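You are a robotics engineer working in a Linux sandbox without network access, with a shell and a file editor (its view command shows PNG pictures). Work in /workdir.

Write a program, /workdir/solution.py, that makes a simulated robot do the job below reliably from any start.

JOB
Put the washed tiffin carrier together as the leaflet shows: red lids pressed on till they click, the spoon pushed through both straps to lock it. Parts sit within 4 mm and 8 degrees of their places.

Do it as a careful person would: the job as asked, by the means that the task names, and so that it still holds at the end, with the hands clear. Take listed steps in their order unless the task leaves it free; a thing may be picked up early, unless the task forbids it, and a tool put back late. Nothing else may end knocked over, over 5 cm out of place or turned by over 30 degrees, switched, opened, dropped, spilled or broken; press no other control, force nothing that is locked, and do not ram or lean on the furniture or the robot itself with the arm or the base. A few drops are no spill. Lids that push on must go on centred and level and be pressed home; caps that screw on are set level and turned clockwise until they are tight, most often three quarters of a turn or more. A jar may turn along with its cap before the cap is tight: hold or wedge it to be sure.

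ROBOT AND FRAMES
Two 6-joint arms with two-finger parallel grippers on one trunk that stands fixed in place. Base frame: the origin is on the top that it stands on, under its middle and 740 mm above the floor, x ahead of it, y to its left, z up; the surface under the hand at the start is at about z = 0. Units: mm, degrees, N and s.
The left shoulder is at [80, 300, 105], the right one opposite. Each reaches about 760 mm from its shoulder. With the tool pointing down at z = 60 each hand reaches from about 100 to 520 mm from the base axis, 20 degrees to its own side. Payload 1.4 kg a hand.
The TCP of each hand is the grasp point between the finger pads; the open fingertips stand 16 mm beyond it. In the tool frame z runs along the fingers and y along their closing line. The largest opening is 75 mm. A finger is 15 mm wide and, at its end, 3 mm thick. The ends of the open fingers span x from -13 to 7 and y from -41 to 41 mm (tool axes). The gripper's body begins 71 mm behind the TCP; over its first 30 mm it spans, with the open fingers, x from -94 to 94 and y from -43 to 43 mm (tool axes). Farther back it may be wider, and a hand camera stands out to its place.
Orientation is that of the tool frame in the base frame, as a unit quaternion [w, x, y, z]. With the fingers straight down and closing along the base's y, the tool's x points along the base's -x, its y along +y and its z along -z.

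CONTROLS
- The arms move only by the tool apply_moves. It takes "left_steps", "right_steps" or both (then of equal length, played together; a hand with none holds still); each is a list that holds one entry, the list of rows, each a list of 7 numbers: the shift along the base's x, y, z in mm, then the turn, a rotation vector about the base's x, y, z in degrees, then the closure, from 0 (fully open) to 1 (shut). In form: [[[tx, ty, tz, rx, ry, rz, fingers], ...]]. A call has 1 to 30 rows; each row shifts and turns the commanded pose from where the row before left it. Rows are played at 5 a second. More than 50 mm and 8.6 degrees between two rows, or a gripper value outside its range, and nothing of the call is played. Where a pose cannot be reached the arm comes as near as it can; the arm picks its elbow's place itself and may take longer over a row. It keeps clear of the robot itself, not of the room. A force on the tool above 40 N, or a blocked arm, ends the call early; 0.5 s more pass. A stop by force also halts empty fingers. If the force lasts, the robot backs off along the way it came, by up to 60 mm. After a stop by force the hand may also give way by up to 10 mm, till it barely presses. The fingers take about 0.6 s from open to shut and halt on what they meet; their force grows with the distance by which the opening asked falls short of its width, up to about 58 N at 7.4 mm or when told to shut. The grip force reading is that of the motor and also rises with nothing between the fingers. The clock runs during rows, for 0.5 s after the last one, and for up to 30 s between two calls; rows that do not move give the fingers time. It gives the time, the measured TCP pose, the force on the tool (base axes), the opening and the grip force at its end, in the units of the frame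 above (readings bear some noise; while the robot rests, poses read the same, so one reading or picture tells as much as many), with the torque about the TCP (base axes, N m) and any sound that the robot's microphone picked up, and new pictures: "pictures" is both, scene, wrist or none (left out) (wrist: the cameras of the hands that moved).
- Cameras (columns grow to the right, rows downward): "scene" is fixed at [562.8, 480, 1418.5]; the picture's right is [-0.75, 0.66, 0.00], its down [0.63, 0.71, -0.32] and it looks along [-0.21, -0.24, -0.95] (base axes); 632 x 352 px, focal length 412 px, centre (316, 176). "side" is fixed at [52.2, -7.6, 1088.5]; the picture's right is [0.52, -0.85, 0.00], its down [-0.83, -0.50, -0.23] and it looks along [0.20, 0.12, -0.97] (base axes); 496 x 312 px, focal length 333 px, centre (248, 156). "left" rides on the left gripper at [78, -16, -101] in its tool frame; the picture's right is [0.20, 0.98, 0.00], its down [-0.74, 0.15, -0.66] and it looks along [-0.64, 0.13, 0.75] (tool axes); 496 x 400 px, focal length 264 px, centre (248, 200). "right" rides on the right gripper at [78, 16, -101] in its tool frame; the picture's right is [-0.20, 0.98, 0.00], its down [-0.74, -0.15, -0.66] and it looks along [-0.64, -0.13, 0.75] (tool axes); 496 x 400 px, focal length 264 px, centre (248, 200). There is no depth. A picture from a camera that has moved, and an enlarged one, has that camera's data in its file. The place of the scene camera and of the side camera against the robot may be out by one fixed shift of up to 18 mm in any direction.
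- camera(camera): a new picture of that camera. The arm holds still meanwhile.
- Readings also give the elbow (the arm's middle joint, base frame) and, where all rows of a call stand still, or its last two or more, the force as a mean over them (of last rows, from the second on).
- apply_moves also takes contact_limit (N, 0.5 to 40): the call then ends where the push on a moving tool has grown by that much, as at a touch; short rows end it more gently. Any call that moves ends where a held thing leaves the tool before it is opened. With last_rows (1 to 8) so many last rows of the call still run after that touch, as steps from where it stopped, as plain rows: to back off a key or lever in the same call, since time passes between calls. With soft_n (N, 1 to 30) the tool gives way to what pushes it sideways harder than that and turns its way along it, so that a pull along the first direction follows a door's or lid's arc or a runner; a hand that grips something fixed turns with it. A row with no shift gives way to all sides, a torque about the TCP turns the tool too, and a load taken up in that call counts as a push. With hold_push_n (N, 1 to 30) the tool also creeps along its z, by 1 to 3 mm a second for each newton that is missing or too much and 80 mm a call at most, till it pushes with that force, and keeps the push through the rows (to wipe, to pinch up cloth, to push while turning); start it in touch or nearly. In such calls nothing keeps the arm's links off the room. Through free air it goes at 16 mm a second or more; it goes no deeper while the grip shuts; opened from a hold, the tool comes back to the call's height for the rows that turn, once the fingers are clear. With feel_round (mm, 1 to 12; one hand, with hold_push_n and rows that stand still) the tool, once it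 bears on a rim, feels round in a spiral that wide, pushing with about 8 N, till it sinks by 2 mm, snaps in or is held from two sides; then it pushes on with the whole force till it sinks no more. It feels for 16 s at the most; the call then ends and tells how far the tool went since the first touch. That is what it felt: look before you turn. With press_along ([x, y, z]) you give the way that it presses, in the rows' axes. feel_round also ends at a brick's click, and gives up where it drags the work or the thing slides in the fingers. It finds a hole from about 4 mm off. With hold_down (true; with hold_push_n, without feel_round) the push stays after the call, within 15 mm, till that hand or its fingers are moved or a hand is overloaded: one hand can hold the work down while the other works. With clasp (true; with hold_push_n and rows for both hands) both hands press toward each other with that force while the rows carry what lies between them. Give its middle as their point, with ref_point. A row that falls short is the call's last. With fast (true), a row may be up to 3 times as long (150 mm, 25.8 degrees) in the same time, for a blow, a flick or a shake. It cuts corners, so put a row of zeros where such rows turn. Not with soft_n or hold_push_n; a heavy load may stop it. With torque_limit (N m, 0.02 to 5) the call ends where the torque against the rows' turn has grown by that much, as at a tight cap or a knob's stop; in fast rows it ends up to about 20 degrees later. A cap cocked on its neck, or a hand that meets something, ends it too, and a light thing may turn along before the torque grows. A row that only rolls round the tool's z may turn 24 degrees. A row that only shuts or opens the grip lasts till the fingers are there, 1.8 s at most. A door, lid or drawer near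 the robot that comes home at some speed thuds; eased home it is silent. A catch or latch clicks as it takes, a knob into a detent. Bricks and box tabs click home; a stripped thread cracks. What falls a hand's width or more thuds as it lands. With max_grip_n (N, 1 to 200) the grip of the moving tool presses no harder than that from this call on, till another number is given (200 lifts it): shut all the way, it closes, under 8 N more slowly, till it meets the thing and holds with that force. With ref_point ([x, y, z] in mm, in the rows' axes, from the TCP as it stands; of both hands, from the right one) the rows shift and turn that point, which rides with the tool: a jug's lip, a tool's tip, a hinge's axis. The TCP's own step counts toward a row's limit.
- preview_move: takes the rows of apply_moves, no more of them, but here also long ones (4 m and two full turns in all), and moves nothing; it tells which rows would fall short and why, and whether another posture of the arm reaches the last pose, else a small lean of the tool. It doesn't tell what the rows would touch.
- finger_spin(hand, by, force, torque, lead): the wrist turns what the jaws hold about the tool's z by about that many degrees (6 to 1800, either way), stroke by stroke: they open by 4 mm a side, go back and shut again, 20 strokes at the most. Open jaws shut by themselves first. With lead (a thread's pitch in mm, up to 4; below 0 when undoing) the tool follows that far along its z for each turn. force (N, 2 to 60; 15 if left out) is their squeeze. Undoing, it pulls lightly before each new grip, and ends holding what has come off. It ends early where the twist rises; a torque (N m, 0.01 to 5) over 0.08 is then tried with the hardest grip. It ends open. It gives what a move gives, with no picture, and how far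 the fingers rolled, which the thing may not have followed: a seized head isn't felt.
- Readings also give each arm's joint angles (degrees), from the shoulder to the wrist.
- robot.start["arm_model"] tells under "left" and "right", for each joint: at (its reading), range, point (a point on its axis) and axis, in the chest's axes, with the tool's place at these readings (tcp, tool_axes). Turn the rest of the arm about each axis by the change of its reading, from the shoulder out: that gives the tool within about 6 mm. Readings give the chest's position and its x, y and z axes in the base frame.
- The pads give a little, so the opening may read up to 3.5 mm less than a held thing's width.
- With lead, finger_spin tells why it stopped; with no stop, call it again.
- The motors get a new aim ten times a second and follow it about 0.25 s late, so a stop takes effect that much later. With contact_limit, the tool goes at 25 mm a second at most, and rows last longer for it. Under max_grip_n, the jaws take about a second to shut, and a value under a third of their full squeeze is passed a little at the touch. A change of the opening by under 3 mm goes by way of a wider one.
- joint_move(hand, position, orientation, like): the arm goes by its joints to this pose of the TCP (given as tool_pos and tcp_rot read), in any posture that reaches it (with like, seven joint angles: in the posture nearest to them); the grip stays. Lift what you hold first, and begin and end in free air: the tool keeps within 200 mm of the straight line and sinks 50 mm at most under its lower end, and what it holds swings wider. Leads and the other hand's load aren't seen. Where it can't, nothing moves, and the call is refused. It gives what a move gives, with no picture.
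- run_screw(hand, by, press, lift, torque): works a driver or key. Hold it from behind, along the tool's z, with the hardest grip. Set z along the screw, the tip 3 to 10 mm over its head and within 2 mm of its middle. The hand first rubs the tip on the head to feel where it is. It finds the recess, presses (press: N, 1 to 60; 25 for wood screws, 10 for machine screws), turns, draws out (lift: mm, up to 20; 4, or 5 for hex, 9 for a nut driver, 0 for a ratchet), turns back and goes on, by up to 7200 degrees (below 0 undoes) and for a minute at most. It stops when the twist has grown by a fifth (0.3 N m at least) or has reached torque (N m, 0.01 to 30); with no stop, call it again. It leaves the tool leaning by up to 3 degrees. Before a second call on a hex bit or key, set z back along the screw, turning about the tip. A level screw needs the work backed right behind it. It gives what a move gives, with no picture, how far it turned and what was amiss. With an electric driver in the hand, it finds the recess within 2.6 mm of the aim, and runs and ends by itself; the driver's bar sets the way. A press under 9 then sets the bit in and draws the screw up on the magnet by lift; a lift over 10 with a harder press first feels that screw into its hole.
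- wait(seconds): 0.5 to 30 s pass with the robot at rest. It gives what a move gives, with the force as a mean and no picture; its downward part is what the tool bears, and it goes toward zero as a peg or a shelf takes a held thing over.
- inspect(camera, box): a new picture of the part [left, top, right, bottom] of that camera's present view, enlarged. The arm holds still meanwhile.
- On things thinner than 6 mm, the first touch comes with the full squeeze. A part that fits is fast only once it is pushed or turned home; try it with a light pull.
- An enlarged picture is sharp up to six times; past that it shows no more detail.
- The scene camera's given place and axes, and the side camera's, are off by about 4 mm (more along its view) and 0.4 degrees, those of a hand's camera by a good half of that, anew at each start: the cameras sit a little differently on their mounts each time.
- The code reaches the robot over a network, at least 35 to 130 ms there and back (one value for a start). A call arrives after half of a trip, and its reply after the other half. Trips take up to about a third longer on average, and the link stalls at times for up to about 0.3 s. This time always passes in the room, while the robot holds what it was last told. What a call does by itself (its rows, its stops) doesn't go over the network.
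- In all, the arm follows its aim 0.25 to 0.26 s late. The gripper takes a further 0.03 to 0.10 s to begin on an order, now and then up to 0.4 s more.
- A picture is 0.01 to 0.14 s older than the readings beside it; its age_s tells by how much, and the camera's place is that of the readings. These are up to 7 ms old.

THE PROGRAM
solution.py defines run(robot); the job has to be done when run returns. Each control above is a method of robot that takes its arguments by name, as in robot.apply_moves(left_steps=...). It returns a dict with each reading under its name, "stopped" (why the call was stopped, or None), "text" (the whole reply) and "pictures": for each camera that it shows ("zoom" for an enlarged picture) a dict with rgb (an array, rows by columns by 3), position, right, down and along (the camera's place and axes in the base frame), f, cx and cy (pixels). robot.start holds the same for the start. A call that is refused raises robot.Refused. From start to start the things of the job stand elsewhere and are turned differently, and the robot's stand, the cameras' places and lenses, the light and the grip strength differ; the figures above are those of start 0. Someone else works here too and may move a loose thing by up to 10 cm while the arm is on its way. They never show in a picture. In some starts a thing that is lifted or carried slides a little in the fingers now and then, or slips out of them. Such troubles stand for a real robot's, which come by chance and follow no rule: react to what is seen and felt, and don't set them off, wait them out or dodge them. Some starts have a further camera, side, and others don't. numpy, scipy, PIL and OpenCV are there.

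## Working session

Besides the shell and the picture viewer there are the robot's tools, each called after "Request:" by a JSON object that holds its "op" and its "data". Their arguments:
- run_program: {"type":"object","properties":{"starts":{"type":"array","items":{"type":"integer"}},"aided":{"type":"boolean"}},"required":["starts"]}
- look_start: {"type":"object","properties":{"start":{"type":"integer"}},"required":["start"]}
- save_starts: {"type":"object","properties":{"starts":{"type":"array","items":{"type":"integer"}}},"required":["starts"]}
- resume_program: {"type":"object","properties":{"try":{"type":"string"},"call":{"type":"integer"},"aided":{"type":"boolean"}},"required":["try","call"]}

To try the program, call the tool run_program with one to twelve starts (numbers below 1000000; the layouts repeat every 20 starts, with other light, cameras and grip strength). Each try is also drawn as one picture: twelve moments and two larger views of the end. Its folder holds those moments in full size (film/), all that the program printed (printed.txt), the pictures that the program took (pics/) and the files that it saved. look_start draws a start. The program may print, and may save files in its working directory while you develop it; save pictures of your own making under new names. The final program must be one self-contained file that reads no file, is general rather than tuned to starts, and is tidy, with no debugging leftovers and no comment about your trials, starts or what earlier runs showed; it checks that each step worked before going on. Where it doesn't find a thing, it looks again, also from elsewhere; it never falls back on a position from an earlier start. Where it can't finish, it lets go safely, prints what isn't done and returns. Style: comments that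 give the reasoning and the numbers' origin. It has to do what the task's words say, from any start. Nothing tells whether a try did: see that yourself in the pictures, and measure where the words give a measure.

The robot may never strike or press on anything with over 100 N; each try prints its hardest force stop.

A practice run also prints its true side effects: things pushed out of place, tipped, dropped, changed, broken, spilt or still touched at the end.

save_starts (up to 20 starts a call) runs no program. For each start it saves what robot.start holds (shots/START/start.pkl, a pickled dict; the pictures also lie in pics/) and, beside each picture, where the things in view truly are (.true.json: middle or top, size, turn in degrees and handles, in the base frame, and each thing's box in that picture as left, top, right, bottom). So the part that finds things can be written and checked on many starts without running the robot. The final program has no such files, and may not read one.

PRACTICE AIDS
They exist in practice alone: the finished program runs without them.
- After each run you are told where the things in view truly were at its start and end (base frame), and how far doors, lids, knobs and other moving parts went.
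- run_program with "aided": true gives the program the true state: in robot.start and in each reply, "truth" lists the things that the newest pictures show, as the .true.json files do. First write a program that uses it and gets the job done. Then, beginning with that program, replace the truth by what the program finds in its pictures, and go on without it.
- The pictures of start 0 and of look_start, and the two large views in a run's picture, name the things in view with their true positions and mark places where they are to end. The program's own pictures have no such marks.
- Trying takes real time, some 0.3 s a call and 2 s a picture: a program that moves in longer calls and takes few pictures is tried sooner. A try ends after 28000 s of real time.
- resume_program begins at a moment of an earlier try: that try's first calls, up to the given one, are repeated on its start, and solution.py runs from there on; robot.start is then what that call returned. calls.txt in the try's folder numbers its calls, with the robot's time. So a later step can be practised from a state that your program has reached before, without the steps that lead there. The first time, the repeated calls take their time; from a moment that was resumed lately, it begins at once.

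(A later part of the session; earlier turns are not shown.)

View /workdir/tmp/check147.png

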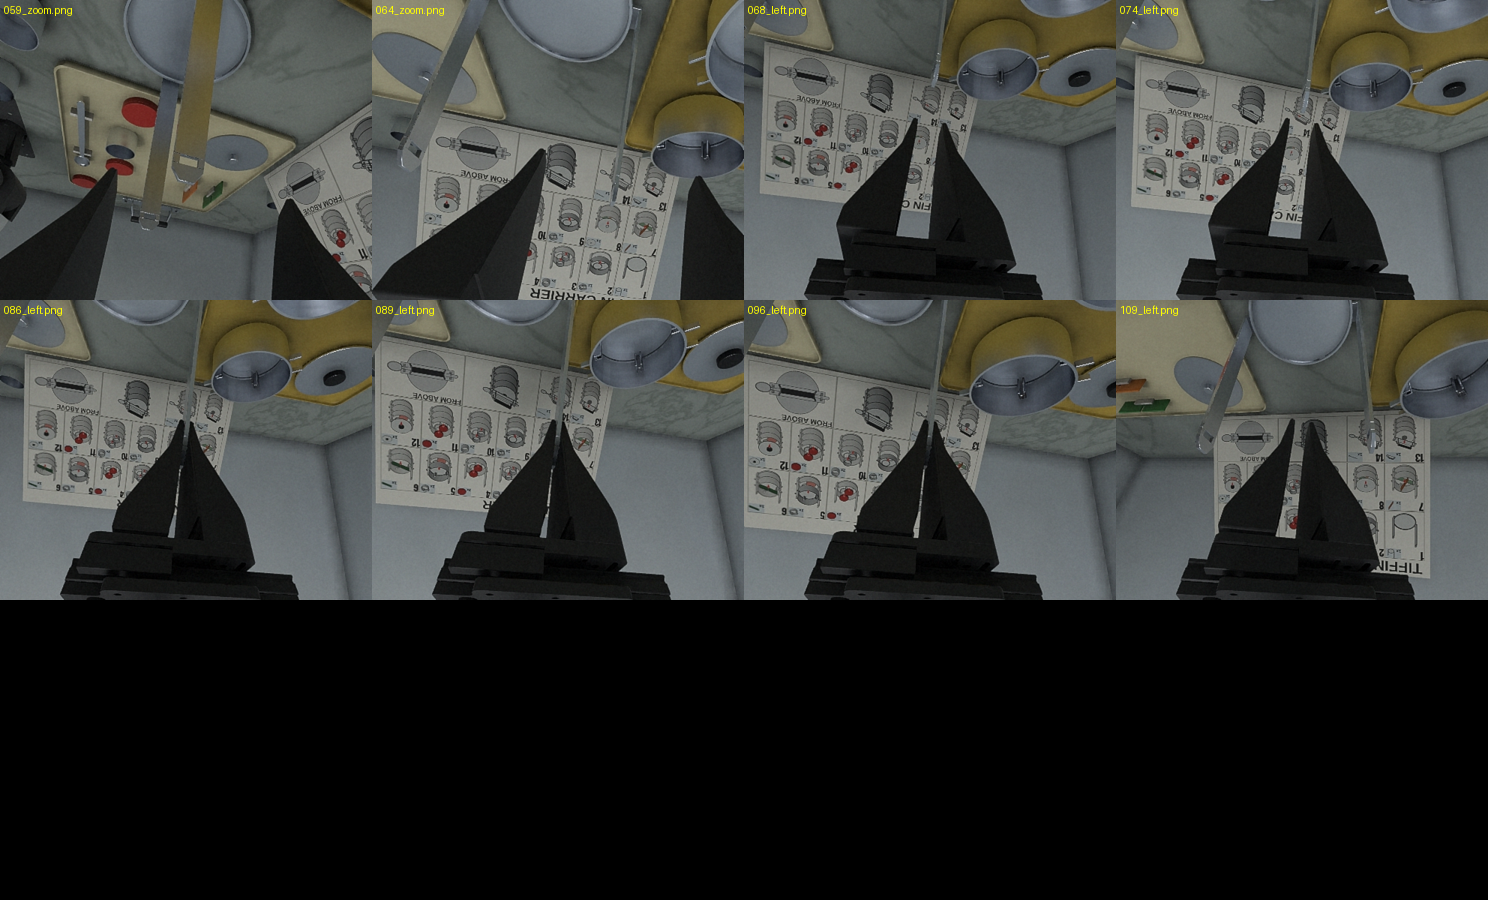

